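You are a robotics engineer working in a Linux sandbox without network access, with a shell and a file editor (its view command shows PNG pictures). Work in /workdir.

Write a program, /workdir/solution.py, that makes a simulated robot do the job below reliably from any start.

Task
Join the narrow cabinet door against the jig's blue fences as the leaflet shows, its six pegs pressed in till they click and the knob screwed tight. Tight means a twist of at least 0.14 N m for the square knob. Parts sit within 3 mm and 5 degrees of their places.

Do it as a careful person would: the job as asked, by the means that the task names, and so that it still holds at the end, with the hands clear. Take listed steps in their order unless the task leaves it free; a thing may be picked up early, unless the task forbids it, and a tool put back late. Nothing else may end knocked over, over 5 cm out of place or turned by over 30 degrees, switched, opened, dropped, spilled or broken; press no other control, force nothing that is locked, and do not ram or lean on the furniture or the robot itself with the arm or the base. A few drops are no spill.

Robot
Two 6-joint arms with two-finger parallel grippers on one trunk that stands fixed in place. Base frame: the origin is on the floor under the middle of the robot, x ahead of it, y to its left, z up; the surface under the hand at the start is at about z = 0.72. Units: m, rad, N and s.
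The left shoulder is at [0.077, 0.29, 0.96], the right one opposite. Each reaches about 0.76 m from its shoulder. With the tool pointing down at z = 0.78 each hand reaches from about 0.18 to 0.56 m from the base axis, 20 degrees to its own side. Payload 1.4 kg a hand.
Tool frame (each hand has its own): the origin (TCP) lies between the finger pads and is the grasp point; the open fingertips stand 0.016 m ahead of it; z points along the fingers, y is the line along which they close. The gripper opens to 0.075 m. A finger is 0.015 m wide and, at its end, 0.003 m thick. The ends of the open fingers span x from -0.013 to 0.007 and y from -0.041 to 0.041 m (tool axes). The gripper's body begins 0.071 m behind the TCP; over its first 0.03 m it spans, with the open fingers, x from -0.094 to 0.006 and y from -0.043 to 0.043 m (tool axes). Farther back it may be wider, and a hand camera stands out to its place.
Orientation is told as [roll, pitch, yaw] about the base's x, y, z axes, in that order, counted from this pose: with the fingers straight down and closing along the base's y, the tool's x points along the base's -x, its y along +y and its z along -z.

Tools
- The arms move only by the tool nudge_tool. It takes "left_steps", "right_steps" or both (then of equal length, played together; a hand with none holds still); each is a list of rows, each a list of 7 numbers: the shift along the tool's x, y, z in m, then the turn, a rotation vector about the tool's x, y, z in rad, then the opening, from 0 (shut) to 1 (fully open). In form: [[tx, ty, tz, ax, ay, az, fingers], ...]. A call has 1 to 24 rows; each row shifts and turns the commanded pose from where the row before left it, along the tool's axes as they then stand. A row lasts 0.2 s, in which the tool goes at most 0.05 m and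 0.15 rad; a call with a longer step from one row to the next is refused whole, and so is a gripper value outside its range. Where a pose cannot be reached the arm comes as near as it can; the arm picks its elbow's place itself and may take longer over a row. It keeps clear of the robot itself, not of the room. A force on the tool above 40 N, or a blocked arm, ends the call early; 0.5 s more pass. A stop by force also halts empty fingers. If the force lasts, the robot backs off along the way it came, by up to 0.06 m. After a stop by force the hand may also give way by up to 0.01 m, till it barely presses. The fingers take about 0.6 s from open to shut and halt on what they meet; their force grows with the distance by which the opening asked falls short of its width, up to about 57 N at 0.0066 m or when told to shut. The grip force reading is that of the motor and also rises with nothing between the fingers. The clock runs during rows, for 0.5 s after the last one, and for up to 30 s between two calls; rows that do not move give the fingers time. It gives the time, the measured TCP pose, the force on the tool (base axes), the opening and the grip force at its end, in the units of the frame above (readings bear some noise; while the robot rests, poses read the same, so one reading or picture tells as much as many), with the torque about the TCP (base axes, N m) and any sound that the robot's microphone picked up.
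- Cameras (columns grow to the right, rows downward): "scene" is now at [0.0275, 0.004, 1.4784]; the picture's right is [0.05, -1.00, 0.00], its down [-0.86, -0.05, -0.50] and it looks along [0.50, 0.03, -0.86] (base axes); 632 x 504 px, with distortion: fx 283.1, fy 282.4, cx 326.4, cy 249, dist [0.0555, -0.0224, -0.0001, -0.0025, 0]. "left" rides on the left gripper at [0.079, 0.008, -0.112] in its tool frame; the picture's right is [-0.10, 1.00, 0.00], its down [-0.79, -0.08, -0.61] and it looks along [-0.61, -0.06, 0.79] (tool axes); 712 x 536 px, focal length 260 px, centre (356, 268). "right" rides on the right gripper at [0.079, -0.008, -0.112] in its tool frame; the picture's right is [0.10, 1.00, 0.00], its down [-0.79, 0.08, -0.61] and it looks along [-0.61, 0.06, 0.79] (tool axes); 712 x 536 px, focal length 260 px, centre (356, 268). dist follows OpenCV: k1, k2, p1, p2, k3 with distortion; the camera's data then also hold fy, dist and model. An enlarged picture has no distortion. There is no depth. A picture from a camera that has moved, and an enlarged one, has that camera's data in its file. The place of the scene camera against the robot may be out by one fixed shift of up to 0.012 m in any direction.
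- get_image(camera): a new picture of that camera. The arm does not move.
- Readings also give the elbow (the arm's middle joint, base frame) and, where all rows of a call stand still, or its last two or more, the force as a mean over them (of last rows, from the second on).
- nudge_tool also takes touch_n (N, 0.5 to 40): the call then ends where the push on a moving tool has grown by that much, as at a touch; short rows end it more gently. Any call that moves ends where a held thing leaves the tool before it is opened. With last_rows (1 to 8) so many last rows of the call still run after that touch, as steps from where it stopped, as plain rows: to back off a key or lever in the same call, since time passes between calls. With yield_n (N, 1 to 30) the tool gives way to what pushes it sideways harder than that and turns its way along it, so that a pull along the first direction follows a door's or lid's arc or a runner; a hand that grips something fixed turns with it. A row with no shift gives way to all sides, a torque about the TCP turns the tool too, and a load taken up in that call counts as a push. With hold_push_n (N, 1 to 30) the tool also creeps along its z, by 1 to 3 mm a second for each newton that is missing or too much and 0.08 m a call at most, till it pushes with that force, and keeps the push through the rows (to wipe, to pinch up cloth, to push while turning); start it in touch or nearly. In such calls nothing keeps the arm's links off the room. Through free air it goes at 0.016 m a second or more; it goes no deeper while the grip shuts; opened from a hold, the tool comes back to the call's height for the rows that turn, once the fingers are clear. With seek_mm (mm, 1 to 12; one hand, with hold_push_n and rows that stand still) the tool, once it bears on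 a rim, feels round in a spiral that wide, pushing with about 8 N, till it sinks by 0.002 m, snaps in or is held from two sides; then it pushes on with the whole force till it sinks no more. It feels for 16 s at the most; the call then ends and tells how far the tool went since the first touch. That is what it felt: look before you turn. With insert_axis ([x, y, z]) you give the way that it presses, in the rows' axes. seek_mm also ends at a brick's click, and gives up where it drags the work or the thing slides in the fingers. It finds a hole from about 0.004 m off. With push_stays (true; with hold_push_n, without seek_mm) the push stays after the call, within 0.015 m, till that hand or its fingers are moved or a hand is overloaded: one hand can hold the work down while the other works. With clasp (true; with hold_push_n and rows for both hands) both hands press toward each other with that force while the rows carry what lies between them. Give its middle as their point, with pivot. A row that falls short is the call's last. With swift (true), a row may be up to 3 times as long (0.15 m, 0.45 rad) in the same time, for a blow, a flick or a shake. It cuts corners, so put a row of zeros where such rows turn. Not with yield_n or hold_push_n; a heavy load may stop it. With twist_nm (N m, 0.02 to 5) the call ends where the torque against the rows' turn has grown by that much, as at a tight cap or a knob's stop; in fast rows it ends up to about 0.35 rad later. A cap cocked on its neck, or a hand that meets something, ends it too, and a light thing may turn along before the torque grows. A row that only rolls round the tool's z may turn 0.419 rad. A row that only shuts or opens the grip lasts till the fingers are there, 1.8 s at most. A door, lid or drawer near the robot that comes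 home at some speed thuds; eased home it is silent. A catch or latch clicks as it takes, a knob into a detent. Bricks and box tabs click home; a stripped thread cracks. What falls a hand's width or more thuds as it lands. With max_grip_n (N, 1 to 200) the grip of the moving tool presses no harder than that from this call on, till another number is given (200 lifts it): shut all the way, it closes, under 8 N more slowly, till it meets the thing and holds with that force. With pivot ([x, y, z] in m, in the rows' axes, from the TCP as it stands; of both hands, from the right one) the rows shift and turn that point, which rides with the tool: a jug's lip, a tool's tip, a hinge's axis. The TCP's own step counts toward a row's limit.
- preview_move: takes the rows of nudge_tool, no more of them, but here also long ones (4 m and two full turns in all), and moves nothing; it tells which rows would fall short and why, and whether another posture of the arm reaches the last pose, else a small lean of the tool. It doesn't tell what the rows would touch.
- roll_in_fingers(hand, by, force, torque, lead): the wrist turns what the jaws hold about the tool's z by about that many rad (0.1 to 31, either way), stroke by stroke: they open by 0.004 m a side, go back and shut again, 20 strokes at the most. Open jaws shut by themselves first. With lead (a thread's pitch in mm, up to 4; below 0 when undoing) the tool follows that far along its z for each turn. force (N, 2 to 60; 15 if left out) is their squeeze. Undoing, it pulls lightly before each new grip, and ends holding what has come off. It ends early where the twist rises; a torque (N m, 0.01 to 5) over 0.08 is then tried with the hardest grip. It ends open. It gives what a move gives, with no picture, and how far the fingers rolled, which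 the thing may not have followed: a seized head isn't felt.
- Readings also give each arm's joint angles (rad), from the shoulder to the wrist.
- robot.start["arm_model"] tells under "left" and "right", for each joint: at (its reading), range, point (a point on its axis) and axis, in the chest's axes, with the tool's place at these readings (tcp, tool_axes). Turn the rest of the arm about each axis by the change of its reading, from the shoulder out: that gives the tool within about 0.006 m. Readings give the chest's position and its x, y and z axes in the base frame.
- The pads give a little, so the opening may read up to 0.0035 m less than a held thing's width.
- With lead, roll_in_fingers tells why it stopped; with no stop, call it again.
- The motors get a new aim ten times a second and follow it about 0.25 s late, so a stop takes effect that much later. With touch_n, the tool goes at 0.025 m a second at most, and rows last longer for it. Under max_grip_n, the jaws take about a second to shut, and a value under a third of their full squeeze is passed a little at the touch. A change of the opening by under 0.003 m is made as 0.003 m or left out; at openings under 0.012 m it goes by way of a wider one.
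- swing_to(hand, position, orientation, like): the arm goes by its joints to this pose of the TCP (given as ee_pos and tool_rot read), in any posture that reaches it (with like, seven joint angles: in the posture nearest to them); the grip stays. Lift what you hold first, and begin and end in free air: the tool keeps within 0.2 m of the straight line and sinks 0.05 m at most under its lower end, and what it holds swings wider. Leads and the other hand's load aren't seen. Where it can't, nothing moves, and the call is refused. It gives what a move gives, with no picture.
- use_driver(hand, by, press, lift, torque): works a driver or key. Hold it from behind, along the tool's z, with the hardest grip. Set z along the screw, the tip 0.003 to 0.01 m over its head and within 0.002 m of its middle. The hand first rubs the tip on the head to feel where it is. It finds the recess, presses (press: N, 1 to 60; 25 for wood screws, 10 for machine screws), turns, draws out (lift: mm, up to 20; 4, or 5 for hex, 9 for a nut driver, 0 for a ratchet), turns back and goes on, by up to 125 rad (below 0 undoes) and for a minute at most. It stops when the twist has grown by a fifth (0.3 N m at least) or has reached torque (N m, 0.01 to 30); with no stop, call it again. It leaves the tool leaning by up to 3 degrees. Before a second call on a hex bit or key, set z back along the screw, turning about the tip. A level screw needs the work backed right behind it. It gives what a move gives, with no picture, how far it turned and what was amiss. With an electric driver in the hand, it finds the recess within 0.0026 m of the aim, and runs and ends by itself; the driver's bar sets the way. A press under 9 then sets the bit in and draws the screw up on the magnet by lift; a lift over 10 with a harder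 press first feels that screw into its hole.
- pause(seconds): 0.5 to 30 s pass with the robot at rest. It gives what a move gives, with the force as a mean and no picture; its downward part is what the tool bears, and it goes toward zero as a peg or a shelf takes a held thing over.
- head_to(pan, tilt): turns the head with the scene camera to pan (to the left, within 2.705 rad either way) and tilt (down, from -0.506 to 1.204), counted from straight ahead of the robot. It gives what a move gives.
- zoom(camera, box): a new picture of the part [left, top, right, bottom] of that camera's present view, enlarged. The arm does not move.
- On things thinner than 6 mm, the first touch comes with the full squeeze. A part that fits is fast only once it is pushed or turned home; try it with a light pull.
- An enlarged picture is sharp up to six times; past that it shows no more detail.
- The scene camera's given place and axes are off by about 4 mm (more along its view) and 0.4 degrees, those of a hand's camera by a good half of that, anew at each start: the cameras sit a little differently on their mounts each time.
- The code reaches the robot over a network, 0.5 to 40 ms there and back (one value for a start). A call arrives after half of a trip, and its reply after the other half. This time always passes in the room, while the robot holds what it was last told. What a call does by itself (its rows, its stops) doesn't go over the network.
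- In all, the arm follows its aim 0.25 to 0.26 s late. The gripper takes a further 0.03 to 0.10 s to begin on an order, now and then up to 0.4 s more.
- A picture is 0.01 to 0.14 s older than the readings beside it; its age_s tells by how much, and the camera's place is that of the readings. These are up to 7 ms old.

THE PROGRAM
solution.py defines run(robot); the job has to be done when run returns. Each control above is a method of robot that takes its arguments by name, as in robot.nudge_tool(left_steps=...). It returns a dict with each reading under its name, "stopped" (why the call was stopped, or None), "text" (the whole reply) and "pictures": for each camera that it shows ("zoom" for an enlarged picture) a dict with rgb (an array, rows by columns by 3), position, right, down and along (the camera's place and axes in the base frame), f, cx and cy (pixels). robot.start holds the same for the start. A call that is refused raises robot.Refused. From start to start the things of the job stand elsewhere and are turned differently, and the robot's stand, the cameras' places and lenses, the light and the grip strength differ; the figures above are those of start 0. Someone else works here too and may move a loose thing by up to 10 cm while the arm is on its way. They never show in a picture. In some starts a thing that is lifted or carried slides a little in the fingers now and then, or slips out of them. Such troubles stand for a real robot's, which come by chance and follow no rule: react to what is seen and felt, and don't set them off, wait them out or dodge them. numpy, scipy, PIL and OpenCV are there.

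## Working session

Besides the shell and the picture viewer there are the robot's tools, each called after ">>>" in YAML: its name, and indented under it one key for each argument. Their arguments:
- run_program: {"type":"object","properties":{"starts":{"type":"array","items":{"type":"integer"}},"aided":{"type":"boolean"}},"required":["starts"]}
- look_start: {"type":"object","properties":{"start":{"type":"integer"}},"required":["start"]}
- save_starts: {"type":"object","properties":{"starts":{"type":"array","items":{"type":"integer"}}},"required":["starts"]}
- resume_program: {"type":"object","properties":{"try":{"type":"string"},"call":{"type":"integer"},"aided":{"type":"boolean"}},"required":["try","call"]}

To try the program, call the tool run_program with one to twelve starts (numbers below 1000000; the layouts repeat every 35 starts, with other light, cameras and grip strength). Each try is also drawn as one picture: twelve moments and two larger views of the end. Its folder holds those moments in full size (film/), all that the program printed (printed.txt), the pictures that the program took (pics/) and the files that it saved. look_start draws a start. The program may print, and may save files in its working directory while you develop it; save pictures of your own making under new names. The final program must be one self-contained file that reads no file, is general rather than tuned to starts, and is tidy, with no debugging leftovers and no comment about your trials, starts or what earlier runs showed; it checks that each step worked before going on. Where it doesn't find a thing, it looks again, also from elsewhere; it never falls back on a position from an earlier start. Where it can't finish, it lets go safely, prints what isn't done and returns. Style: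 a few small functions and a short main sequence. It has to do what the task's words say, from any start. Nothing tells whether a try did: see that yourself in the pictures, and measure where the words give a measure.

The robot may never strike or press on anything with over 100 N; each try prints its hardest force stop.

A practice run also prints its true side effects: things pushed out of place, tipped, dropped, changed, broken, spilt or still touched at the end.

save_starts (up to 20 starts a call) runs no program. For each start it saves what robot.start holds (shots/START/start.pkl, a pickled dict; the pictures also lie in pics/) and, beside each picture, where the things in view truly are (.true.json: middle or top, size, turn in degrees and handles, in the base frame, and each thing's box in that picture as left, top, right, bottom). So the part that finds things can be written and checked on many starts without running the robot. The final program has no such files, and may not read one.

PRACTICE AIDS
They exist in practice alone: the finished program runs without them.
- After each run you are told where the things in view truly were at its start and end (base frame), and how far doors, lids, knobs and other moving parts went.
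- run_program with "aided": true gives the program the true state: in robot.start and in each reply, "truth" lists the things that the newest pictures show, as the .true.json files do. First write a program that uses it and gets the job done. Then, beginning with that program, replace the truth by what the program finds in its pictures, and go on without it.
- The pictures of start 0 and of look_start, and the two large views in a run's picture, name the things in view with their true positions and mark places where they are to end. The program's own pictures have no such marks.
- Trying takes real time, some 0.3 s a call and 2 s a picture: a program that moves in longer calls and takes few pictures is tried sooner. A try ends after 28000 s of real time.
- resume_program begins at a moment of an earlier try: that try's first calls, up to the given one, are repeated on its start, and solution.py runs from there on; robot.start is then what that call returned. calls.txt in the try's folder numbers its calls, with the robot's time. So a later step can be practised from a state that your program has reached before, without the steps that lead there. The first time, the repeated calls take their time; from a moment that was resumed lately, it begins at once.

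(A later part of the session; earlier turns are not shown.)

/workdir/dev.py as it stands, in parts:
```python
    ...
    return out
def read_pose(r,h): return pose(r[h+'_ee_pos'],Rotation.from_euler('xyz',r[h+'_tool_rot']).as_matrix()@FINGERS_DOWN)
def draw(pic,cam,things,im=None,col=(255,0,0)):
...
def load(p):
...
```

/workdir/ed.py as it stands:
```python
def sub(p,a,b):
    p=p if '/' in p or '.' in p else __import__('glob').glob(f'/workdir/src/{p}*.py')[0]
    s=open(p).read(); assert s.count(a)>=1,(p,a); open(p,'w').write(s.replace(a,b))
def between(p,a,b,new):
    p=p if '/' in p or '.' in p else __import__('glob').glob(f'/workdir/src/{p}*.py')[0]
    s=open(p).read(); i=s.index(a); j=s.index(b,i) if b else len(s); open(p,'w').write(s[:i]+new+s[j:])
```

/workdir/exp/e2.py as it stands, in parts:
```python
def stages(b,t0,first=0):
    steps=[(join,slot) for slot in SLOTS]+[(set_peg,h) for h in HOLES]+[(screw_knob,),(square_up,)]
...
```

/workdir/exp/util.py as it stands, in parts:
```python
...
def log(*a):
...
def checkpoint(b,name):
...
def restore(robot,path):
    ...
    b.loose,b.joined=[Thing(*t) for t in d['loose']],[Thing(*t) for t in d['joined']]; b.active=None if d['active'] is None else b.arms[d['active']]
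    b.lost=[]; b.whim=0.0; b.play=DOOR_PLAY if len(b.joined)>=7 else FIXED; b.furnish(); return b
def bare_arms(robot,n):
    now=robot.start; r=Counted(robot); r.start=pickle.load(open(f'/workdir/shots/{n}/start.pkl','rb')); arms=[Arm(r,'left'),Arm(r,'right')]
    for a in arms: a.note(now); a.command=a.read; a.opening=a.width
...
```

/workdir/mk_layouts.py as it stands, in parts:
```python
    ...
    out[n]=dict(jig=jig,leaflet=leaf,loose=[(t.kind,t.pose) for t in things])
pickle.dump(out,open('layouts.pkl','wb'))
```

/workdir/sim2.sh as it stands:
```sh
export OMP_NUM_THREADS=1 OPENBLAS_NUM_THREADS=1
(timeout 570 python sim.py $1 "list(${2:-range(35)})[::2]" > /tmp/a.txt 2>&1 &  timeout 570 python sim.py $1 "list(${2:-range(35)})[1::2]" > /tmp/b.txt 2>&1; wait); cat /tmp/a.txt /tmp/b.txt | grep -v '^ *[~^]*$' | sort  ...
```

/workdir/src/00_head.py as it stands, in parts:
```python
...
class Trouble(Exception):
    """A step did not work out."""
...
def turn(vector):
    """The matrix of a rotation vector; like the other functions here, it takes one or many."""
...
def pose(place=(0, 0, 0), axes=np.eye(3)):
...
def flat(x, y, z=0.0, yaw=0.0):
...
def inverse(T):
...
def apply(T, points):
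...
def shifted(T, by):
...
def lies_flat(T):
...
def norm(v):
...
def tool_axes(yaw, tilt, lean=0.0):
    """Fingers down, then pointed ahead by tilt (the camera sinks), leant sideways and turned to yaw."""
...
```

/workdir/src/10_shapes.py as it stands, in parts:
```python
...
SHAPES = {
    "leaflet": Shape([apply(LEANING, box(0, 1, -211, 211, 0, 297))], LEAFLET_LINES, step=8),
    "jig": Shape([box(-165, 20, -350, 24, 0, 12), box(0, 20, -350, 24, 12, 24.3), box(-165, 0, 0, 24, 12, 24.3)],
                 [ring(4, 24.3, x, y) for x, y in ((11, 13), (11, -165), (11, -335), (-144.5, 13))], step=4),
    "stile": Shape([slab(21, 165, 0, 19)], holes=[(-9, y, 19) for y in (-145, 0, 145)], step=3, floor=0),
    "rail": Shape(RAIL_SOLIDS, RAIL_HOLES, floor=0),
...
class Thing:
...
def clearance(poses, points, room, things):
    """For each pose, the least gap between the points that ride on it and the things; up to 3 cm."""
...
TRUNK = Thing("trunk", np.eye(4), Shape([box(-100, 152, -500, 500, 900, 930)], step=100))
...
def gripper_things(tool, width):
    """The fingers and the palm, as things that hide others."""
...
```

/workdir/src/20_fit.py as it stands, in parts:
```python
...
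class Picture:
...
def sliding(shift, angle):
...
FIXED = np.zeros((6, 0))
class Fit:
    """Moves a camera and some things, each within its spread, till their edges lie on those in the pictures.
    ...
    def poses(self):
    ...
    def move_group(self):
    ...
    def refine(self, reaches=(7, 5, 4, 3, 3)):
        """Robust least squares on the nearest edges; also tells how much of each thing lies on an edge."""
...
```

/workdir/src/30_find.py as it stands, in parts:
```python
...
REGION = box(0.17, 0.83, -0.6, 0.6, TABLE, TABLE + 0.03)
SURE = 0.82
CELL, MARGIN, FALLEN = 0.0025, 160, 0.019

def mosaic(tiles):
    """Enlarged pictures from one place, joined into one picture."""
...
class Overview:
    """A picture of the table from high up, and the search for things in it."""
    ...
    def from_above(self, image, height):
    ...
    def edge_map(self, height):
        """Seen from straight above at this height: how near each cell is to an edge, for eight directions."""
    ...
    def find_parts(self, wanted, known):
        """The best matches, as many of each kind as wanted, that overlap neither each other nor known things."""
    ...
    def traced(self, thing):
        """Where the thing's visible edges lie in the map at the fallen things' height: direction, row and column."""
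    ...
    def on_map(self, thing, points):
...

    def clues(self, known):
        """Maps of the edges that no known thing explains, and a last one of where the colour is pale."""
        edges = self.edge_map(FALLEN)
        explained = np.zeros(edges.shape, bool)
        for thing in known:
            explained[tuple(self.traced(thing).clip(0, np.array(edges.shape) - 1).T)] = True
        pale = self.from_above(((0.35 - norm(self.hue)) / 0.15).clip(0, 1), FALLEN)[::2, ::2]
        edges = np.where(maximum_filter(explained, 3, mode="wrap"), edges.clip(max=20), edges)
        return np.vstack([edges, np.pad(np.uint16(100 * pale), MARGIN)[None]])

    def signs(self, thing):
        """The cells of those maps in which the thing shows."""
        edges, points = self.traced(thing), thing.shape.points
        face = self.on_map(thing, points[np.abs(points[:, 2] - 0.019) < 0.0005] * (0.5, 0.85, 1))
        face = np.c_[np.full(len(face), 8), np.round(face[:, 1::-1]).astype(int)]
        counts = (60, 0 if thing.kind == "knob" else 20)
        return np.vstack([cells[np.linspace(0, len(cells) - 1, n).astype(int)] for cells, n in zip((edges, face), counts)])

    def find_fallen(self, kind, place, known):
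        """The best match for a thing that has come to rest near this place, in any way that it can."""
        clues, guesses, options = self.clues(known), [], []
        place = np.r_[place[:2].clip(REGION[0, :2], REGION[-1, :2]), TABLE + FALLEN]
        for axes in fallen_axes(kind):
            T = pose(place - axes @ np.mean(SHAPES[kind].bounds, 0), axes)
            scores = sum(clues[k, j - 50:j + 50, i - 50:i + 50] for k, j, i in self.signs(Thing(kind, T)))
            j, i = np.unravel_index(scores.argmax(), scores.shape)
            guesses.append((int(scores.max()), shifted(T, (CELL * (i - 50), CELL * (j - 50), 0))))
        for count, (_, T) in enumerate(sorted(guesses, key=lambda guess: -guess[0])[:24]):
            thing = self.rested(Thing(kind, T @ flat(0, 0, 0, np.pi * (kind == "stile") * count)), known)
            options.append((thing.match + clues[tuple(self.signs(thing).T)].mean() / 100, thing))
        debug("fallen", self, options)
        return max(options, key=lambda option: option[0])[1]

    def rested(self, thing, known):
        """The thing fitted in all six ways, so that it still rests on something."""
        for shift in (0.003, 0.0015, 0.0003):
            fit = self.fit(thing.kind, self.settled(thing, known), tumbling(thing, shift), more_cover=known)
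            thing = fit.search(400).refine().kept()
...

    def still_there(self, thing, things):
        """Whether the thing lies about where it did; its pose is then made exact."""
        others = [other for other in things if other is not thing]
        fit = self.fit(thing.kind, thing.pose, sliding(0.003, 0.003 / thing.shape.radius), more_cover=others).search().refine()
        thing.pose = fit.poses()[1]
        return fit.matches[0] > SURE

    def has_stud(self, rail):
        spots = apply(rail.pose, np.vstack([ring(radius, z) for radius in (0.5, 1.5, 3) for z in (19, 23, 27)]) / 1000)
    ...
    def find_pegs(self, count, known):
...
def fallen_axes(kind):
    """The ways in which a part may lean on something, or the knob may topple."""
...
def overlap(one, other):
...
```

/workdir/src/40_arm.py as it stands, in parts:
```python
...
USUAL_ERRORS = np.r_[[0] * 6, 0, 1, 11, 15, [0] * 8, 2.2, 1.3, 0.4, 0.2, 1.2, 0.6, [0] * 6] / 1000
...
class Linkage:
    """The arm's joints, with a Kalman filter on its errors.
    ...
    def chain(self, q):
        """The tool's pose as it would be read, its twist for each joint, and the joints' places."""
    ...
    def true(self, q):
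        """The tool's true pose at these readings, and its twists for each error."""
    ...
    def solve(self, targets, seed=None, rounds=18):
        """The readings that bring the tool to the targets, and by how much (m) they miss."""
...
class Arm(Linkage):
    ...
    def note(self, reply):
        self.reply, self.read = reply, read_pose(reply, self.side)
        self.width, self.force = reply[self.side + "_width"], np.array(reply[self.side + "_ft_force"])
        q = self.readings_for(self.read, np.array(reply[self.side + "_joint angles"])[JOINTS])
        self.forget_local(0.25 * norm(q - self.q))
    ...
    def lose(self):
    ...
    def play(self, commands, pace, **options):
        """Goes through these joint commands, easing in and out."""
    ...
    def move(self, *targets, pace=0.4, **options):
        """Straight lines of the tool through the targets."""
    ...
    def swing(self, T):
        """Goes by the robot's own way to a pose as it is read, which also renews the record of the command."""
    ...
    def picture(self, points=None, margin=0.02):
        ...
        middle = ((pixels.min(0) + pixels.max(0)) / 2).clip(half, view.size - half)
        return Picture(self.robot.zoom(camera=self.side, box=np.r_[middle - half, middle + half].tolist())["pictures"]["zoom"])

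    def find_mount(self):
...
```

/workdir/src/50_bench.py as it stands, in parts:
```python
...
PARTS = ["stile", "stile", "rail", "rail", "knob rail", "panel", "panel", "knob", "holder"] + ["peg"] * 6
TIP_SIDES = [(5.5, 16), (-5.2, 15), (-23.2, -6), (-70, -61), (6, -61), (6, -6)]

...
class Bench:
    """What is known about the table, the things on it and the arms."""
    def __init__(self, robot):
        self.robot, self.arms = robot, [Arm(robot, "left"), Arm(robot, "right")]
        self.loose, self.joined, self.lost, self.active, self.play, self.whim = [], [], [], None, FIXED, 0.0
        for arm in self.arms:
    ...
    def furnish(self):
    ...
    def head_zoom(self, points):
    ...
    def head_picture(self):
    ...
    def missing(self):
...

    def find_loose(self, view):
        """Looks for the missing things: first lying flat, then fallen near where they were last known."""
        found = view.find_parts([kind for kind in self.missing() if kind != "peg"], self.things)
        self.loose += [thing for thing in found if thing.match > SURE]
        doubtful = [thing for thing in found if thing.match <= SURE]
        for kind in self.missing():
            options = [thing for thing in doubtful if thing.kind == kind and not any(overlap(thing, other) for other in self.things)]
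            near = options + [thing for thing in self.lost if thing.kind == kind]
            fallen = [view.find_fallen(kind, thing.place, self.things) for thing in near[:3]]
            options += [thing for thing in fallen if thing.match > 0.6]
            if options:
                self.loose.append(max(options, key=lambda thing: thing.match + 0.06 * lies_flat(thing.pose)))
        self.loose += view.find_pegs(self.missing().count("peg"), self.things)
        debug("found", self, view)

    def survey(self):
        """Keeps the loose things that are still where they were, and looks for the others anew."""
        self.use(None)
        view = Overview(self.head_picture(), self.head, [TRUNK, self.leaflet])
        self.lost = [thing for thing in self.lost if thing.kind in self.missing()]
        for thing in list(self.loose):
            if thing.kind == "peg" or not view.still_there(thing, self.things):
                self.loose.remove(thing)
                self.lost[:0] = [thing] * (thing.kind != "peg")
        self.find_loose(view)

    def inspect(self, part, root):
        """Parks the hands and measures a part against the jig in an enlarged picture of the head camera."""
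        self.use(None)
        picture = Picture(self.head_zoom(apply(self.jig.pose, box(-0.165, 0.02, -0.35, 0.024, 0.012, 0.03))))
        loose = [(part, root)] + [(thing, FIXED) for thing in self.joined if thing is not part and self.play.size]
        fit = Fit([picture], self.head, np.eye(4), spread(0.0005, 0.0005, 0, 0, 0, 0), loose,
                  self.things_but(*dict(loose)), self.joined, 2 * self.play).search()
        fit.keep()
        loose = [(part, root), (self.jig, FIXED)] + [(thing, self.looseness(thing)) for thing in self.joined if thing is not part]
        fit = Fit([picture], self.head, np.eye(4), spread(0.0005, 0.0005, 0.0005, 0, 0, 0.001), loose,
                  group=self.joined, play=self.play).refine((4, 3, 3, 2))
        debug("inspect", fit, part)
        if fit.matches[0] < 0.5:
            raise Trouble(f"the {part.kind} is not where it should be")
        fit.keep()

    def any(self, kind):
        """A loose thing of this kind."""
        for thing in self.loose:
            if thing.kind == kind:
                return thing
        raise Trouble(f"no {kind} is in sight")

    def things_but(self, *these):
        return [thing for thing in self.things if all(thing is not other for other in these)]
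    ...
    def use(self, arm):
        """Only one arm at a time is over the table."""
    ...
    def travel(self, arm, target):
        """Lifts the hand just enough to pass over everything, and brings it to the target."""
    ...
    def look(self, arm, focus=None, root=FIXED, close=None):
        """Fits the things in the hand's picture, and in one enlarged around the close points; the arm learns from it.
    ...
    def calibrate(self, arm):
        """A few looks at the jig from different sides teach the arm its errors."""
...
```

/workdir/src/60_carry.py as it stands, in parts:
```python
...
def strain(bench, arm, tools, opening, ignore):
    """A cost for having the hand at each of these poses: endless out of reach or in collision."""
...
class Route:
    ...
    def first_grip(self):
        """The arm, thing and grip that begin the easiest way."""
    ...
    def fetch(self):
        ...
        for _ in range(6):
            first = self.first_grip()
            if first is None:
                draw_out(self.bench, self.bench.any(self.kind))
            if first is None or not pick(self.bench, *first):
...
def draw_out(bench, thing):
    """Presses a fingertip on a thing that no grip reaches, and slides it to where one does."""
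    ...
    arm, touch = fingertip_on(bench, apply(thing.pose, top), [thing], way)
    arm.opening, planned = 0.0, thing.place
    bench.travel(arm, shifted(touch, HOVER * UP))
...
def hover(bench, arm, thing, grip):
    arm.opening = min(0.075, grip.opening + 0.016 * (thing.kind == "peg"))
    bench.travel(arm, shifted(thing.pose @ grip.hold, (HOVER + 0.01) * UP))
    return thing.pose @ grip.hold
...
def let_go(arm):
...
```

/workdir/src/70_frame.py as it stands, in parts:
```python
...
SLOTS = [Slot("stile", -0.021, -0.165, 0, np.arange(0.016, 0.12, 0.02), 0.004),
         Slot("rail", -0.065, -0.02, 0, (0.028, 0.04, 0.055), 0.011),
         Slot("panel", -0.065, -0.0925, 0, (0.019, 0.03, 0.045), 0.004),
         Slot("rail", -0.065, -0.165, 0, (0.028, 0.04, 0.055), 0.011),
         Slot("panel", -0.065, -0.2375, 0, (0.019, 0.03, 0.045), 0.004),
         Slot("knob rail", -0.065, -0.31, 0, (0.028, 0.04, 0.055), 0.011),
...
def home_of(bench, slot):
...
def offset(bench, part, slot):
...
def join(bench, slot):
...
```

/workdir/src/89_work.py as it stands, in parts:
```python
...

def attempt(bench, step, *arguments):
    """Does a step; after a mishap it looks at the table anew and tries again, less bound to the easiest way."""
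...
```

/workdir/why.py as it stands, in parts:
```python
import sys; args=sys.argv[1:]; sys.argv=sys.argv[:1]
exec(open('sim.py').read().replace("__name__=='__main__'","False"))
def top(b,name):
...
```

```bash
cd /workdir && python - <<'E'
exec(open('ed.py').read())
sub('30','SURE = 0.82\n','')
between('30','    def clues(self','    def rested(self','''    def clues(self, known):
        """Maps of the edges that no known thing explains, and a last one of where the colour is the door's."""
        edges = self.edge_map(FALLEN)
        explained = np.zeros(edges.shape, bool)
        for thing in known:
            explained[tuple(self.traced(thing).clip(0, np.array(edges.shape) - 1).T)] = True
        pale = self.from_above(((0.25 - norm(self.hue - np.float32((0.04, 0.07)))) / 0.12).clip(0, 1), FALLEN)[::2, ::2]
        edges = np.where(maximum_filter(explained, 3, mode="wrap"), edges.clip(max=20), edges)
        return np.vstack([edges, np.pad(np.uint16(100 * pale), MARGIN)[None]])

    def signs(self, thing):
        """The cells of those maps in which the thing shows: sixty for its edges, the others for its face."""
        edges, points = self.traced(thing), thing.shape.points
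        face = self.on_map(thing, points[np.abs(points[:, 2] - 0.019) < 0.0005] * (0.5, 0.85, 1))
        face = np.c_[np.full(len(face), 8), np.round(face[:, 1::-1]).astype(int)]
        counts = (60, 0 if thing.kind == "knob" else 20)
        return np.vstack([cells[np.linspace(0, len(cells) - 1, n).astype(int)] for cells, n in zip((edges, face), counts)])

    def covers_board(self, part):
        return self.clues([])[tuple(self.signs(part)[60:].T)].mean() > 70

    def find_fallen(self, kind, places, rivals, known):
        """The best match, if any is good, for a thing that has come to rest near one of the places in any way."""
        clues, guesses = self.clues(known), []
        for place, axes in itertools.product(places, fallen_axes(kind)):
            middle = np.r_[place[:2].clip(REGION[0, :2], REGION[-1, :2]), TABLE + FALLEN]
            T = pose(middle - axes @ np.mean(SHAPES[kind].bounds, 0), axes)
            scores = sum(clues[k, j - 50:j + 50, i - 50:i + 50] for k, j, i in self.signs(Thing(kind, T)))
            j, i = np.unravel_index(scores.argmax(), scores.shape)
            guesses.append((int(scores.max()), shifted(T, (CELL * (i - 50), CELL * (j - 50), 0))))
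        things = rivals + [self.rested(Thing(kind, T @ flat(0, 0, 0, np.pi * (kind == "stile") * count)), known)
                           for count, (_, T) in enumerate(sorted(guesses, key=lambda guess: -guess[0])[:24])]
        merits = [thing.match + clues[tuple(self.signs(thing).T)].mean() / 100 + 0.06 * lies_flat(thing.pose) for thing in things]
        debug("fallen", self, list(zip(merits, things)))
        return [things[np.argmax(merits)]] if max(merits) > 1.15 else []

''')
between('30','    def still_there(self','    def has_stud(self','''    def still_there(self, thing, things):
        """Whether the thing lies about where it did; its pose is then made exact."""
        others = [other for other in things if other is not thing]
        fit = self.fit(thing.kind, thing.pose, sliding(0.002, 0.002 / thing.shape.radius), more_cover=others).search().refine()
        thing.pose = fit.poses()[1]
        return fit.matches[0] > (0.7 if thing.kind in ("stile", "rail", "knob rail") else 0.5)

''')
between('50','    def find_loose(self','    def inspect(self','''    def find_loose(self, view):
        """Looks for the missing things: lying flat anywhere, and fallen near where one of their kind was lost."""
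        found = view.find_parts([kind for kind in self.missing() if kind != "peg"], self.things)
        lost = {thing.kind for thing in self.lost} - {"peg", "holder"}
        self.loose += [thing for thing in found if thing.kind not in lost]
        for kind in (kind for kind in self.missing() if kind in lost):
            rivals = [thing for thing in found if thing.kind == kind and not any(overlap(thing, other) for other in self.things)]
            places = [thing.place for thing in self.lost if thing.kind == kind][-2:]
            self.loose += view.find_fallen(kind, places, rivals, self.things)
        self.loose += view.find_pegs(self.missing().count("peg"), self.things)
        debug("found", self, view)

    def survey(self, by_head=True):
        """Keeps the things that are still where they were, and looks for the others and the last one handled anew."""
        self.use(None)
        view = Overview(self.head_picture(), self.head, [TRUNK, self.leaflet])
        if self.play.size:
            Fit([view.picture], self.head, np.eye(4), FIXED, [(thing, FIXED) for thing in self.joined],
                self.loose, self.joined, 3 * self.play).search().refine().move_group()
        while 0 < len(self.joined) <= len(SLOTS) and not all(map(view.covers_board, self.joined)):
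            self.loose, self.play = self.loose + [self.joined.pop()], FIXED
        for thing in list(self.loose):
            if thing.kind == "peg" or thing is self.focus or not view.still_there(thing, self.things):
                self.loose.remove(thing)
                self.lost.append(thing)
        if by_head:
            self.find_loose(view)

    def search(self, kind):
        """Looks with the hands' cameras from above several parts of the table, till such a thing is found."""
        stations = [(arm, pose((x, y * arm.sign, 0.95), tool_axes(yaw * arm.sign, tilt * DEG)))
                    for x, y, yaw, tilt in STATIONS for arm in self.arms]
        lost = [thing.place for thing in self.lost if thing.kind == kind][-1:] or [(0.5, -0.3, 0) if kind == "peg" else (0.2, 0, 0)]
        for arm, station in sorted(stations, key=lambda pair: norm(pair[1][:3, 3] + 0.1 * pair[1][:3, 2] - lost[0])):
            if strain(self, arm, station[None], 0.075, [])[0] < np.inf:
                arm.opening = 0.075
                self.travel(arm, station)
                self.look(arm)
                self.find_loose(Overview(arm.wide_picture(), arm.pose @ arm.mount,
                                         [self.leaflet, *gripper_things(arm.pose, arm.width)]))
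                if any(thing.kind == kind for thing in self.loose):
                    return
        raise Trouble(f"no {kind} is in sight")

''')
between('50','    def any(self','    def things_but(self','''    def any(self, kind):
        """A loose thing of this kind."""
        if all(thing.kind != kind for thing in self.loose):
            self.search(kind)
        return next(thing for thing in self.loose if thing.kind == kind)

''')
sub('50','''TIP_SIDES =''','''STATIONS = [(0.36, 0.1, 0, -22), (0.36, 0.38, 0, -22), (0.5, 0.15, 0, 12), (0.5, 0.38, 0, 12), (0.5, 0.3, -1.3, -10)]
TIP_SIDES =''')
sub('50','''self.loose, self.joined, self.lost, self.active, self.play, self.whim = [], [], [], None, FIXED, 0.0''','''self.loose, self.joined, self.lost = [], [], []
        self.active, self.focus, self.play, self.whim = None, None, FIXED, 0.0''')
sub('50','''        self.use(None)
        picture = Picture(self.head_zoom(apply(self.jig''','''        self.use(None)
        self.focus = part
        picture = Picture(self.head_zoom(apply(self.jig''')
sub('40','''        return Picture(self.robot.zoom(camera=self.side, box=np.r_[middle - half, middle + half].tolist())["pictures"]["zoom"])
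''','''        return Picture(self.zoom(middle - half, middle + half))

    def zoom(self, low, high):
        return self.robot.zoom(camera=self.side, box=np.r_[low, high].tolist())["pictures"]["zoom"]

    def wide_picture(self):
        """The part of the view that the fingers leave free, finer than a plain picture shows it."""
        corners = itertools.product((0.02, 0.33, 0.64), (0, 0.31))
        return mosaic([self.zoom(self.view.size * corner, self.view.size * np.add(corner, 0.34)) for corner in corners])
''')
sub('60','''    arm.opening = min(0.075, grip.opening + 0.016 * (thing.kind == "peg"))
''','''    arm.opening, bench.focus = min(0.075, grip.opening + 0.016 * (thing.kind == "peg")), thing
''')
sub('60','''            first = self.first_grip()
            if first is None:
                draw_out(self.bench, self.bench.any(self.kind))''','''            thing = self.bench.any(self.kind)
            first = self.first_grip()
            if first is None:
                draw_out(self.bench, thing)''')
sub('60','''    arm.opening, planned = 0.0, thing.place''','''    arm.opening, planned, bench.focus = 0.0, thing.place, thing''')
between('89','def attempt(',None,'''def go_on(bench):
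    """Joins the next part in the leaflet's order."""
    done = len(bench.joined)
    if done < len(SLOTS):
        join(bench, SLOTS[done])
    elif done < len(SLOTS) + len(HOLES):
        set_peg(bench, HOLES[done - len(SLOTS)])
    else:
        screw_knob(bench)


def attempt(bench, step):
    """Does a step; after a mishap it looks at the table anew and tries again, less bound to the easiest way."""
    for count in range(8):
        try:
            if count:
                empty_hands(bench)
                bench.survey(by_head=count % 3 > 0)
            bench.whim = 2.0 * max(0, count - 1)
            return step(bench)
        except (Trouble, bench.robot.Refused) as trouble:
            debug("trouble")
            reason = trouble
    raise Trouble(reason)
''')
sub('exp/util.py',"b.lost=[];","b.lost=[]; b.focus=None;")
between('exp/util.py','def stages(',None,'''def stages(b,t0,last=14):
    for _ in range(24):
        if len(b.joined)>=last: break
        attempt(b,go_on); log('DONE',len(b.joined)-1,round(time.time()-t0))
        if len(b.joined) in (7,13): checkpoint(b,str(len(b.joined)))
    if last==14: attempt(b,square_up)
    b.use(None); log('FINAL',[(np.array(offset(b,p,s))*(1000,1000,1/DEG)).round(1).tolist() for p,s in zip(b.joined,SLOTS)])
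    print('done')
def inject(chance,kinds,seed=0):
    """lets held things fall on the way, preferably over edges"""
    rng=np.random.default_rng(seed); travel=Bench.travel; state={'last':None}
    def t(b,arm,target):
        if not arm.held or arm.held.kind not in kinds or state['last']==len(b.joined) or rng.random()>chance: return travel(b,arm,target)
        follow=arm.follow
        def f(path,pace,**o):
            del arm.follow
            T=arm.true(path)[0]@inverse(arm.hold); far=norm(T[:,:2,3]-T[0,:2,3])>0.02
            if not far.any(): return follow(path,pace,**o)
            low=T.copy(); low[:,2,3]=TABLE+.002
            over=far&(clearance(low,arm.held.shape.skin,0.,b.things)<0)
            k=rng.choice(np.flatnonzero(over if over.any() and rng.random()<.8 else far))
            follow(path[:k+1],pace,**o); arm.grip(arm.width+.006); log('INJECTED',arm.held.kind,T[k,:3,3].round(3)); state['last']=len(b.joined)
            arm.move(shifted(arm.pose,.02*UP)); arm.lose()
        arm.follow=f
        try: return travel(b,arm,target)
        finally: arm.__dict__.pop('follow',None)
    Bench.travel=t
''')
E
cat > sim.py <<'E'
"""offline planning harness: perfect arms, no pictures"""
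exec(open('dev.py').read())
import traceback
VERB='-v' in sys.argv
class Refused(Exception): pass
class Fake:
    Refused=Refused
    def __init__(s,start):
        s.start=start; s.L={h:Linkage(start,h) for h in ('left','right')}; s.calls=0
        for l in s.L.values(): l.errors=l.errors*0
        s.cmd={h:read_pose(start,h) for h in s.L}; s.q={h:l.zero for h,l in s.L.items()}; s.w={h:.075 for h in s.L}; s.rows=0
    def reply(s):
        r={'stopped':None,'text':''}
        for h,l in s.L.items():
            T=l.chain(s.q[h])[0]; r[h+'_ee_pos']=T[:3,3]; r[h+'_tool_rot']=Rotation.from_matrix(T[:3,:3]@FINGERS_DOWN).as_euler('xyz'); r[h+'_width']=s.w[h]; r[h+'_ft_force']=[0,0,0]; r[h+'_joint angles']=np.insert(s.q[h],2,0); r[h+'_moment']=[0,0,0]
        return r
    def nudge_tool(s,**k):
        s.calls+=1
        for h in s.L:
            for row in k.get(h+'_steps',[]):
                assert norm(row[:3])<=.05 and norm(row[3:6])<=.15 and 0<=row[6]<=1,row
                s.cmd[h]=s.cmd[h]@pose(row[:3],turn(row[3:6])); s.rows+=1
                held=s.arms[h=='right'].held
                s.w[h]=max(row[6]*.075,{'peg':.014,'knob':.03,'stile':.042,'panel':.058}.get(held.kind,.04) if held else 0)
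            if h+'_steps' in k: s.q[h]=s.L[h].solve(s.cmd[h],s.q[h],40)[0]
        return s.reply()
    def swing_to(s,hand,position,orientation,**k):
        s.calls+=1; s.cmd[hand]=pose(position,Rotation.from_euler('xyz',orientation).as_matrix()@FINGERS_DOWN); s.q[hand]=s.L[hand].solve(s.cmd[hand])[0]; return s.reply()
FRICTION_LAG=FRICTION_LAG*0; USUAL_ERRORS=USUAL_ERRORS*0
Bench.look=lambda *a,**k:1.0
Bench.inspect=lambda s,*a:s.use(None)
Bench.survey=lambda s,**k:s.use(None)
Arm.find_mount=lambda s:True
check_hold=lambda arm:None
find_peg_again=lambda *a:None
def _creep(s,spot,point=(0,0,0),*a,**k): s.move(shifted(s.pose,spot-apply(s.pose,point))); return False
Arm.creep=_creep
def peg_height(bench,arm,peg,stile,mouth):
    h=0. if STATE['home'] else .004; peg.pose=pose(apply(stile.pose,mouth)+(0.005+h)*UP); return h
STATE={}
def press(arm,stile,mouth,force):
    STATE['home']=force>20; arm.held.pose=arm.pose@inverse(arm.hold); let_go(arm); return force>20
def stroke(bench,knob,rail,firm):
    arm,grip,steps=best_stroke(bench,knob); NOTE.append(f'{arm.side[0]}x{steps}'); hover(bench,arm,knob,grip); return True
knob_height=lambda *a:0.
NOTE=[]
def debug(what,*a):
    if what=='grasp': NOTE.append(f"{a[0].side[0].upper()}{round(np.arcsin(-a[2][2,0])/DEG)}")
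    if what=='depth': NOTE.append(f'>{a[1]}')
    if what=='drawn': NOTE.append('DRAWN')
    if what=='beside': NOTE.append(f'{a[0][0]}{a[1]}')
    if what=='trouble': NOTE.append('TROUBLE('+'<'.join(f.name for f in traceback.extract_tb(sys.exc_info()[2])[:1:-1])+': '+str(sys.exc_info()[1])+')')
    if what=='plan' and VERB: print('   ',*a)
def make(n):
    start=pickle.load(open(f'shots/{n}/start.pkl','rb')); r=Fake(start)
    L=pickle.load(open('layouts.pkl','rb'))[n]
    b=Bench.__new__(Bench); b.robot=r; r.arms=b.arms=[Arm(r,'left'),Arm(r,'right')]; b.joined=[]; b.lost=[]; b.active=None; b.whim=0.; b.play=FIXED
    for a in b.arms: a.swing(a.parking)
    b.jig=Thing('jig',L['jig']); b.leaflet=Thing('leaflet',L['leaflet']); b.loose=[Thing(*t) for t in L['loose']]
    b.front=min(apply(t.pose,t.shape.skin)[:,0].min() for t in b.things); b.left=b.jig.place[1]+.23; b.furnish(); return b
def trial(n,parts):
    b=make(n); t0=time.time(); NOTE.clear()
    try:
        if 'f' in parts:
            for a in b.arms: b.calibrate(a)
        for slot in SLOTS:
            if 'f' in parts: NOTE.append('|'); attempt(b,go_on)
            else:
                p=next(t for t in b.loose if t.kind==slot.kind); b.loose.remove(p); b.joined.append(p); p.pose=home_of(b,slot)
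        for hole in HOLES if 'p' in parts else ():
            if any(t.kind=='peg' for t in b.loose): NOTE.append('|'); attempt(b,go_on)
        if 'k' in parts: NOTE.append('|'); attempt(b,screw_knob)
        res='ok'
    except Trouble as e: res='FAIL '+str(e)
    seen=[]
    for x in NOTE:
        if not (x.startswith('TROUBLE') and x in seen): seen.append(x)
    print(n,res,f'{time.time()-t0:.0f}s',' '.join(seen),flush=True)
if __name__=='__main__':
    for n in eval(sys.argv[2]): trial(n,sys.argv[1])
E
W=260 bash sim2.sh f
```

```text
0 ok 10s | L50 l22 r28 | L10 l22 l22 | L40 l22 l22 | L20 l22 l22 | R40 l22 r28 | L30 r22 r22 | L20 r22 l22
1 ok 11s | L30 l22 r22 | L10 l22 l22 | R50 l22 l22 | L10 l22 l22 | R20 l22 r22 | L30 r22 r22 | L20 r22 l22
2 ok 12s | R30 r22 r22 | L10 l22 l22 | R30 l22 r22 | L-10 R20 r22 r22 | R20 r22 r22 | L54 r22 r22 | R20 r22 r22
3 ok 12s | L20 l22 r22 | L10 l22 l22 | R30 l22 l22 | L-10 l22 l22 | R-28 r22 r22 | L20 r22 r22 | DRAWN R20 r22 l22
4 ok 11s | L-20 l22 r22 | L10 l22 l22 | L40 l22 l22 | L40 l22 l22 | R30 l22 r22 | L30 r22 r22 | L-20 r22 l22
5 ok 12s | L20 l22 r22 | L10 l22 l22 | R20 l22 l22 | L0 r22 l22 | R10 r22 r22 | DRAWN L40 r22 r22 | DRAWN L20 r22 l22
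6 ok 9s | L54 l22 r28 | L10 l22 l22 | L30 l22 l22 | L20 l22 l22 | R30 r22 r22 | L40 r22 r22 | L20 r22 l22
7 ok 12s | R30 r22 r22 | L10 l22 l22 | R20 l22 r22 | DRAWN L10 r22 r22 | R10 r22 r22 | L10 R20 r22 r22 | L20 r22 r22
8 ok 11s | L30 l22 r22 | L10 l22 l22 | L30 l22 l22 | L10 l22 l22 | R30 l22 r22 | L30 r22 r22 | L20 r22 l22
9 ok 15s | R30 r22 r22 | L10 l22 l22 | R20 l22 r22 | L-10 R30 r22 r22 | R10 r22 r22 | L40 R30 r22 r22 | R20 r22 r22
10 FAIL the knob rail can't be taken 12s | L30 l22 r22 | L10 l22 l22 | L40 l22 l22 | L30 l22 l22 | R20 r22 r22 | TROUBLE(draw_out<fetch<join: the knob rail can't be taken)
11 FAIL the stile can't be taken 30s | L20 l22 r22 | L-28 L10 l22 l10 | R20 l22 l22 | DRAWN L-28 R20 l22 l10 | R10 r22 r22 | L20 r22 r10 | TROUBLE(draw_out<fetch<join: the stile can't be taken)
12 ok 15s | L20 l22 r22 | L10 l22 l22 | L30 l22 l22 | L10 l22 l22 | R10 r22 r22 | L54 r22 r22 | DRAWN R10 r22 l22
13 ok 14s | R54 r28 r22 | L10 l22 l22 | R40 l22 r22 | L30 r22 r22 | R20 r22 r22 | L20 R20 r22 r22 | R20 r22 r22
14 ok 12s | L10 l22 r22 | L10 l22 l22 | L20 l22 l22 | L-10 l22 l22 | R20 l22 l22 | L20 r22 l22 | R30 r22 l22
15 ok 11s | L45 l22 r28 | L10 l22 l22 | L40 l22 l22 | L30 l22 l22 | L40 l22 r28 | L45 r22 r22 | L20 r22 l22
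16 ok 11s | L30 l22 r22 | L10 l22 l22 | R45 l22 l22 | L30 l22 l22 | R20 r22 r22 | L40 r22 r22 | R20 r22 l22
17 FAIL no fingertip gets there 23s | L0 l22 r22 | L0 l22 l10 | R20 l22 l22 | DRAWN L10 l22 l10 | L40 r22 r22 | L20 r22 r10 | TROUBLE(fingertip_on<draw_out<fetch<join: no fingertip gets there)
18 ok 10s | L50 l22 r28 | L10 l22 l22 | L40 l22 l22 | DRAWN L20 l22 l22 | R40 l22 r28 | L40 r22 r22 | L20 r22 l22
19 ok 10s | L40 l22 r22 | L10 l22 l22 | R30 l22 l22 | L20 r22 l22 | R20 r22 r22 | L54 r22 r22 | L20 r22 l22
20 ok 10s | L50 l22 r28 | L40 l22 l22 | L54 l22 l22 | DRAWN L20 l22 l22 | R40 l22 r28 | L40 r22 r22 | L20 r22 l22
21 ok 12s | L30 l22 r22 | L10 l22 l22 | R50 l22 l22 | L10 l22 l22 | R-10 L30 l22 r22 | L30 r22 r22 | L20 r22 l22
22 ok 13s | R54 r28 r22 | L10 l22 l22 | R40 l22 r22 | L40 r22 r22 | R20 r22 r22 | DRAWN L20 R20 r22 r22 | R20 r22 r22
23 ok 10s | L30 l22 r22 | L10 l22 l22 | L40 l22 l22 | L0 l22 l22 | R20 r22 r22 | L40 r22 r22 | L20 r22 l22
24 ok 10s | L50 l22 r28 | L10 l22 l22 | L40 l22 l22 | L20 l22 l22 | R40 l22 r28 | L40 r22 r22 | L20 r22 l22
25 ok 10s | L50 l22 r28 | L10 l22 l22 | L30 l22 l22 | L20 l22 l22 | L40 l22 r28 | L45 r22 r22 | L20 r22 l22
26 ok 11s | L50 l28 r22 | L10 l22 l22 | L45 l22 l28 | L30 r22 l22 | R30 r22 r22 | L54 r22 r22 | L20 r22 l22
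27 ok 13s | R20 r22 r22 | L0 l22 l22 | R20 l22 r22 | R20 r22 r22 | R10 r22 r22 | L54 r22 r22 | DRAWN R10 r22 r22
28 ok 13s | L50 l28 r22 | L10 l22 l22 | R50 l22 l28 | L-10 R30 r22 l22 | R20 r22 r22 | L54 r22 r22 | L20 r22 l22
29 FAIL the stile can't be pushed 3s | L20 l22 TROUBLE(come_beside<nudge_aside<slide_home<join: the stile can't be pushed)
30 ok 11s | L30 l22 r22 | L10 l22 l22 | R40 l22 l22 | DRAWN L10 l22 l22 | L10 r22 r22 | L40 r22 r22 | L20 r22 l22
31 ok 16s | L20 l22 r22 | L10 l22 l22 | L20 l22 l22 | L10 l22 l22 | R-37 L20 l22 r22 | L20 r22 r22 | DRAWN R20 r22 l22
32 ok 18s | L20 l22 r22 | L20 l22 l22 | R20 l22 l22 | L-20 R20 r22 l22 | R-10 r22 r22 | DRAWN L0 R20 r22 r22 | DRAWN L10 r22 l22
33 ok 12s | L50 l28 r22 | L10 l22 l22 | L40 l22 l28 | L30 r22 l22 | R20 r22 r22 | L30 R20 r22 r22 | L20 r22 l22
34 ok 11s | L54 l22 r28 | L10 l22 l22 | L40 l22 l22 | L20 l22 l22 | R30 r22 r22 | L45 r22 r22 | L20 r22 l22Traceback (most recent call last):
  File "<stdin>", line 155, in <module>
  File "<string>", line 6, in between
ValueError: substring not found
```

```bash
cd /workdir; ls; wc -l src/*; cat exp/util.py; cat exp/e2.py
```

```text
build.py
dev.py
dims.py
dims2.py
dump.py
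ed.py
exp
holds.pkl
kin.py
layouts.pkl
lg.sh
lib0.py
mk_holds.py
mk_layouts.py
mont.py
pics
runs
shots
sim.py
sim2.sh
sm.sh
solution.py
src
src_ctx7
start0
t2.py
t_edge.py
t_f.py
t_f2.py
t_f3.py
t_fall.py
t_find.py
t_fine.py
t_fine2.py
t_fine3.py
t_fine4.py
t_fing.py
t_fing2.py
t_fing3.py
t_g.py
t_hold.py
t_ik.py
t_ik2.py
t_ins.py
t_k.py
t_knob.py
t_m.py
t_model.py
t_panel.py
t_peg.py
t_rec.py
t_self.py
t_views.py
tmp
why.py
    95 src/00_head.py
   134 src/10_shapes.py
   202 src/20_fit.py
   300 src/30_find.py
   286 src/40_arm.py
   259 src/50_bench.py
   338 src/60_carry.py
   136 src/70_frame.py
    92 src/80_pegs.py
    79 src/85_knob.py
    39 src/89_work.py
  1960 total

import pickle,time,traceback,sys
np.set_printoptions(precision=2,suppress=True,linewidth=200)
def overlay(fit,k=0):
    pic=fit.pictures[k]; im=pic.rgb.copy(); u=fit.project(pic,fit.visible())[0]
    for w in u: cv2.circle(im,(int(w[0]*16),int(w[1]*16)),10,(255,0,0),-1,cv2.LINE_AA,4)
    return im
COUNT=[0]; LOG=[]; CALLS=[0]
def save(name,im):
    COUNT[0]+=1; cv2.imwrite(f'o{COUNT[0]:03d}_{name}.jpg',im[...,::-1]); return COUNT[0]
def mm(t): return np.r_[t[:3]*1000,t[3:]/DEG].round(1)
def log(*a):
    s=f'[{CALLS[0]}] '+' '.join(f'{x:.3f}' if isinstance(x,float) else str(x) for x in a)
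    with open('log.txt','a') as f: f.write(s+'\n')
def debug(what,*a):
    if what=='look':
        fit,arm,focus=a; n=save('look',np.hstack([overlay(fit,k) for k in range(len(fit.pictures))])); P=fit.poses()
        log(f'o{n} look',arm.side,f'{fit.overall:.2f}','arm',mm(twist_to(fit.starts[0],P[0])),*([focus.kind,f'{fit.matches[0]:.2f}',mm(twist_to(fit.starts[1],P[1]))[[0,1,5]]] if focus else []))
    elif what=='inspect':
        fit,part=a; n=save('inspect',overlay(fit)); log(f'o{n} inspect',part.kind,f'{fit.matches[0]:.2f} {fit.overall:.2f}',mm(twist_to(fit.starts[0],fit.poses()[0]))[:3])
    elif what=='press':
        arm,miss=a; log('  press',(miss*1000).round(1),'flex',((arm.bearing((0,0,0))-arm.pose[:3,3])*1000).round(1),arm.force,arm.reply.get('heard',''))
    elif what=='hold':
        fit,arm,thing=a; n=save('hold',overlay(fit)); log(f'o{n} hold',thing.kind,f'{fit.matches[0]:.2f} w{arm.width*1000:.1f}',mm(twist_to(fit.starts[1],fit.poses()[1])))
    elif what=='grasp':
        arm,thing,target=a; log('grasp',arm.side,thing.kind,thing.place.round(3),'tilt',round(np.arcsin(-target[2,0])/DEG),'miss',mm(twist_to(target,arm.pose)),arm.force)
    elif what=='put':
        arm,thing,goal=a; log('put',arm.side,thing.kind,goal[:3,3].round(3),'miss',mm(twist_to(goal,arm.pose@inverse(arm.hold))),arm.force)
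    elif what=='peg':
        view,peg,seen=a; f=Fit([view.picture],view.camera,np.eye(4),FIXED,[(seen,FIXED)]); n=save('peg',overlay(f)); log(f'o{n} peg {seen.match:.2f}',mm(twist_to(peg.pose,seen.pose)))
    elif what=='shift':
        arm,by,before,step=a; log('  shift',(by*1000).round(1),'err',((arm.pose-before)[:3,3]*1000-by*1000).round(1),'dq',(step[:3]*1000).round(0),'q3 %.2f'%arm.q[2],arm.force)
    elif what=='trouble': log('TROUBLE',' < '.join(f.name for f in traceback.extract_tb(sys.exc_info()[2])[::-1]),repr(sys.exc_info()[1]))
    elif what=='fallen': log('fallen',a[1][0][1].kind,[(round(float(s),2),round(float(t.match),2),round(np.arccos(min(1,t.pose[2,2]))/DEG)) for s,t in sorted(a[1],key=lambda o:-o[0])[:3]])
    elif what=='found':
        b,view=a; im=view.picture.rgb.copy()
        for t in b.loose:
            f=Fit([view.picture],view.camera,np.eye(4),FIXED,[(t,FIXED)])
            for w in f.project(view.picture,f.visible())[0]: cv2.circle(im,(int(w[0]*16),int(w[1]*16)),10,(255,0,0),-1,cv2.LINE_AA,4)
        n=save('found',im); log(f'o{n} found, missing',b.missing(),[(t.kind,round(float(t.match),2),round(np.arccos(min(1,t.pose[2,2]))/DEG)) for t in b.loose if t.kind!='peg' and (t.match<.86 or not lies_flat(t.pose))])
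        th=lambda t:(t.kind,t.pose)
        pickle.dump(dict(png=cv2.imencode('.png',view.picture.rgb)[1],f=view.picture.f,centre=view.picture.centre,call=CALLS[0],camera=view.camera,jig=b.jig.pose,leaflet=b.leaflet.pose,loose=list(map(th,b.loose)),joined=list(map(th,b.joined)),lost=list(map(th,b.lost))),open(f'found{n:03d}.pkl','wb'))
    elif what=='pushed': log('pushed',mm(a[1]),a[0].force)
    else: log(what,*a)
REC=[]
_send=Arm.send
def _rec(self,commands,**o):
    q0,c0=self.q,self.command; r=_send(self,commands,**o)
    REC.append(dict(call=CALLS[0],side=self.side,q0=q0,c0=c0,commands=np.array(commands),q=self.q,c=self.command,lead=self.lead,read=self.read,pose=self.pose,o=o,reply={k:v for k,v in self.reply.items() if k!='pictures'},by=sys._getframe(2).f_code.co_name))
    return r
Arm.send=_rec
def dump(): pickle.dump(REC,open('rec.pkl','wb'))
class Counted:
    def __init__(s,r): s.r=r; s.start=r.start; s.Refused=r.Refused
    def __getattr__(s,n):
        f=getattr(s.r,n)
        def g(**k):
            CALLS[0]+=1; r=f(**k)
            extra=[l for l in r['text'].split('\n') if l and not l.startswith(('left_','right_','left joints','right joints','time','chest','head','stops so'))] if n in('nudge_tool','roll_in_fingers','pause','swing_to') else []
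            if extra: log('   >',' | '.join(extra)[:400])
            return r
        return g
def checkpoint(b,name):
    b.use(None)
    th=lambda t:(t.kind,t.pose)
    d=dict(start={k:v for k,v in b.robot.start.items() if k!='truth'},jig=b.jig.pose,leaflet=b.leaflet.pose,head=b.head,scene=b.robot.get_image(camera='scene')['pictures']['scene'],front=b.front,left=b.left,loose=list(map(th,b.loose)),joined=list(map(th,b.joined)),
      active=b.arms.index(b.active) if b.active else None,arms=[{k:getattr(a,k) for k in 'errors covariance q opening read command mount width force taut'.split()} for a in b.arms],calls=0)
    d['calls']=CALLS[0]; pickle.dump(d,open(f'cp_{name}.pkl','wb')); log('CHECKPOINT',name)
def restore(robot,path):
    d=pickle.load(open(path,'rb')); r=Counted(robot); r.start=d['start']; CALLS[0]=d['calls']
    b=Bench.__new__(Bench); b.robot=r; b.arms=[Arm(r,'left'),Arm(r,'right')]
    for a,s in zip(b.arms,d['arms']): a.__dict__.update(s)
    b.jig,b.leaflet=Thing('jig',d['jig']),Thing('leaflet',d['leaflet']); b.scene=Picture(d['scene']); b.head,b.front,b.left=d['head'],d['front'],d['left']
    b.loose,b.joined=[Thing(*t) for t in d['loose']],[Thing(*t) for t in d['joined']]; b.active=None if d['active'] is None else b.arms[d['active']]
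    b.lost=[]; b.focus=None; b.whim=0.0; b.play=DOOR_PLAY if len(b.joined)>=7 else FIXED; b.furnish(); return b
def bare_arms(robot,n):
    now=robot.start; r=Counted(robot); r.start=pickle.load(open(f'/workdir/shots/{n}/start.pkl','rb')); arms=[Arm(r,'left'),Arm(r,'right')]
    for a in arms: a.note(now); a.command=a.read; a.opening=a.width
    return arms
def stages(b,t0,first=0):
    steps=[(join,slot) for slot in SLOTS]+[(set_peg,h) for h in HOLES]+[(screw_knob,),(square_up,)]
    for k,step in list(enumerate(steps))[first:]:
        attempt(b,*step); log('DONE',k,step[0].__name__,round(time.time()-t0))
        if k in (6,12): checkpoint(b,str(k+1))
    b.use(None); log('FINAL',[(np.array(offset(b,p,s))*(1000,1000,1/DEG)).round(1).tolist() for p,s in zip(b.joined,SLOTS)])
    print('done')
def run(robot):
    t0=time.time(); b=None
    try:
        b=Bench(Counted(robot)); log('missing',b.missing(),'front',b.front,'left',b.left,'jig',b.jig.place)
        for arm in b.arms: b.calibrate(arm)
        stages(b,t0)
    except Exception as e:
        log(traceback.format_exc()); print('FAILED',repr(e))
    dump()
```

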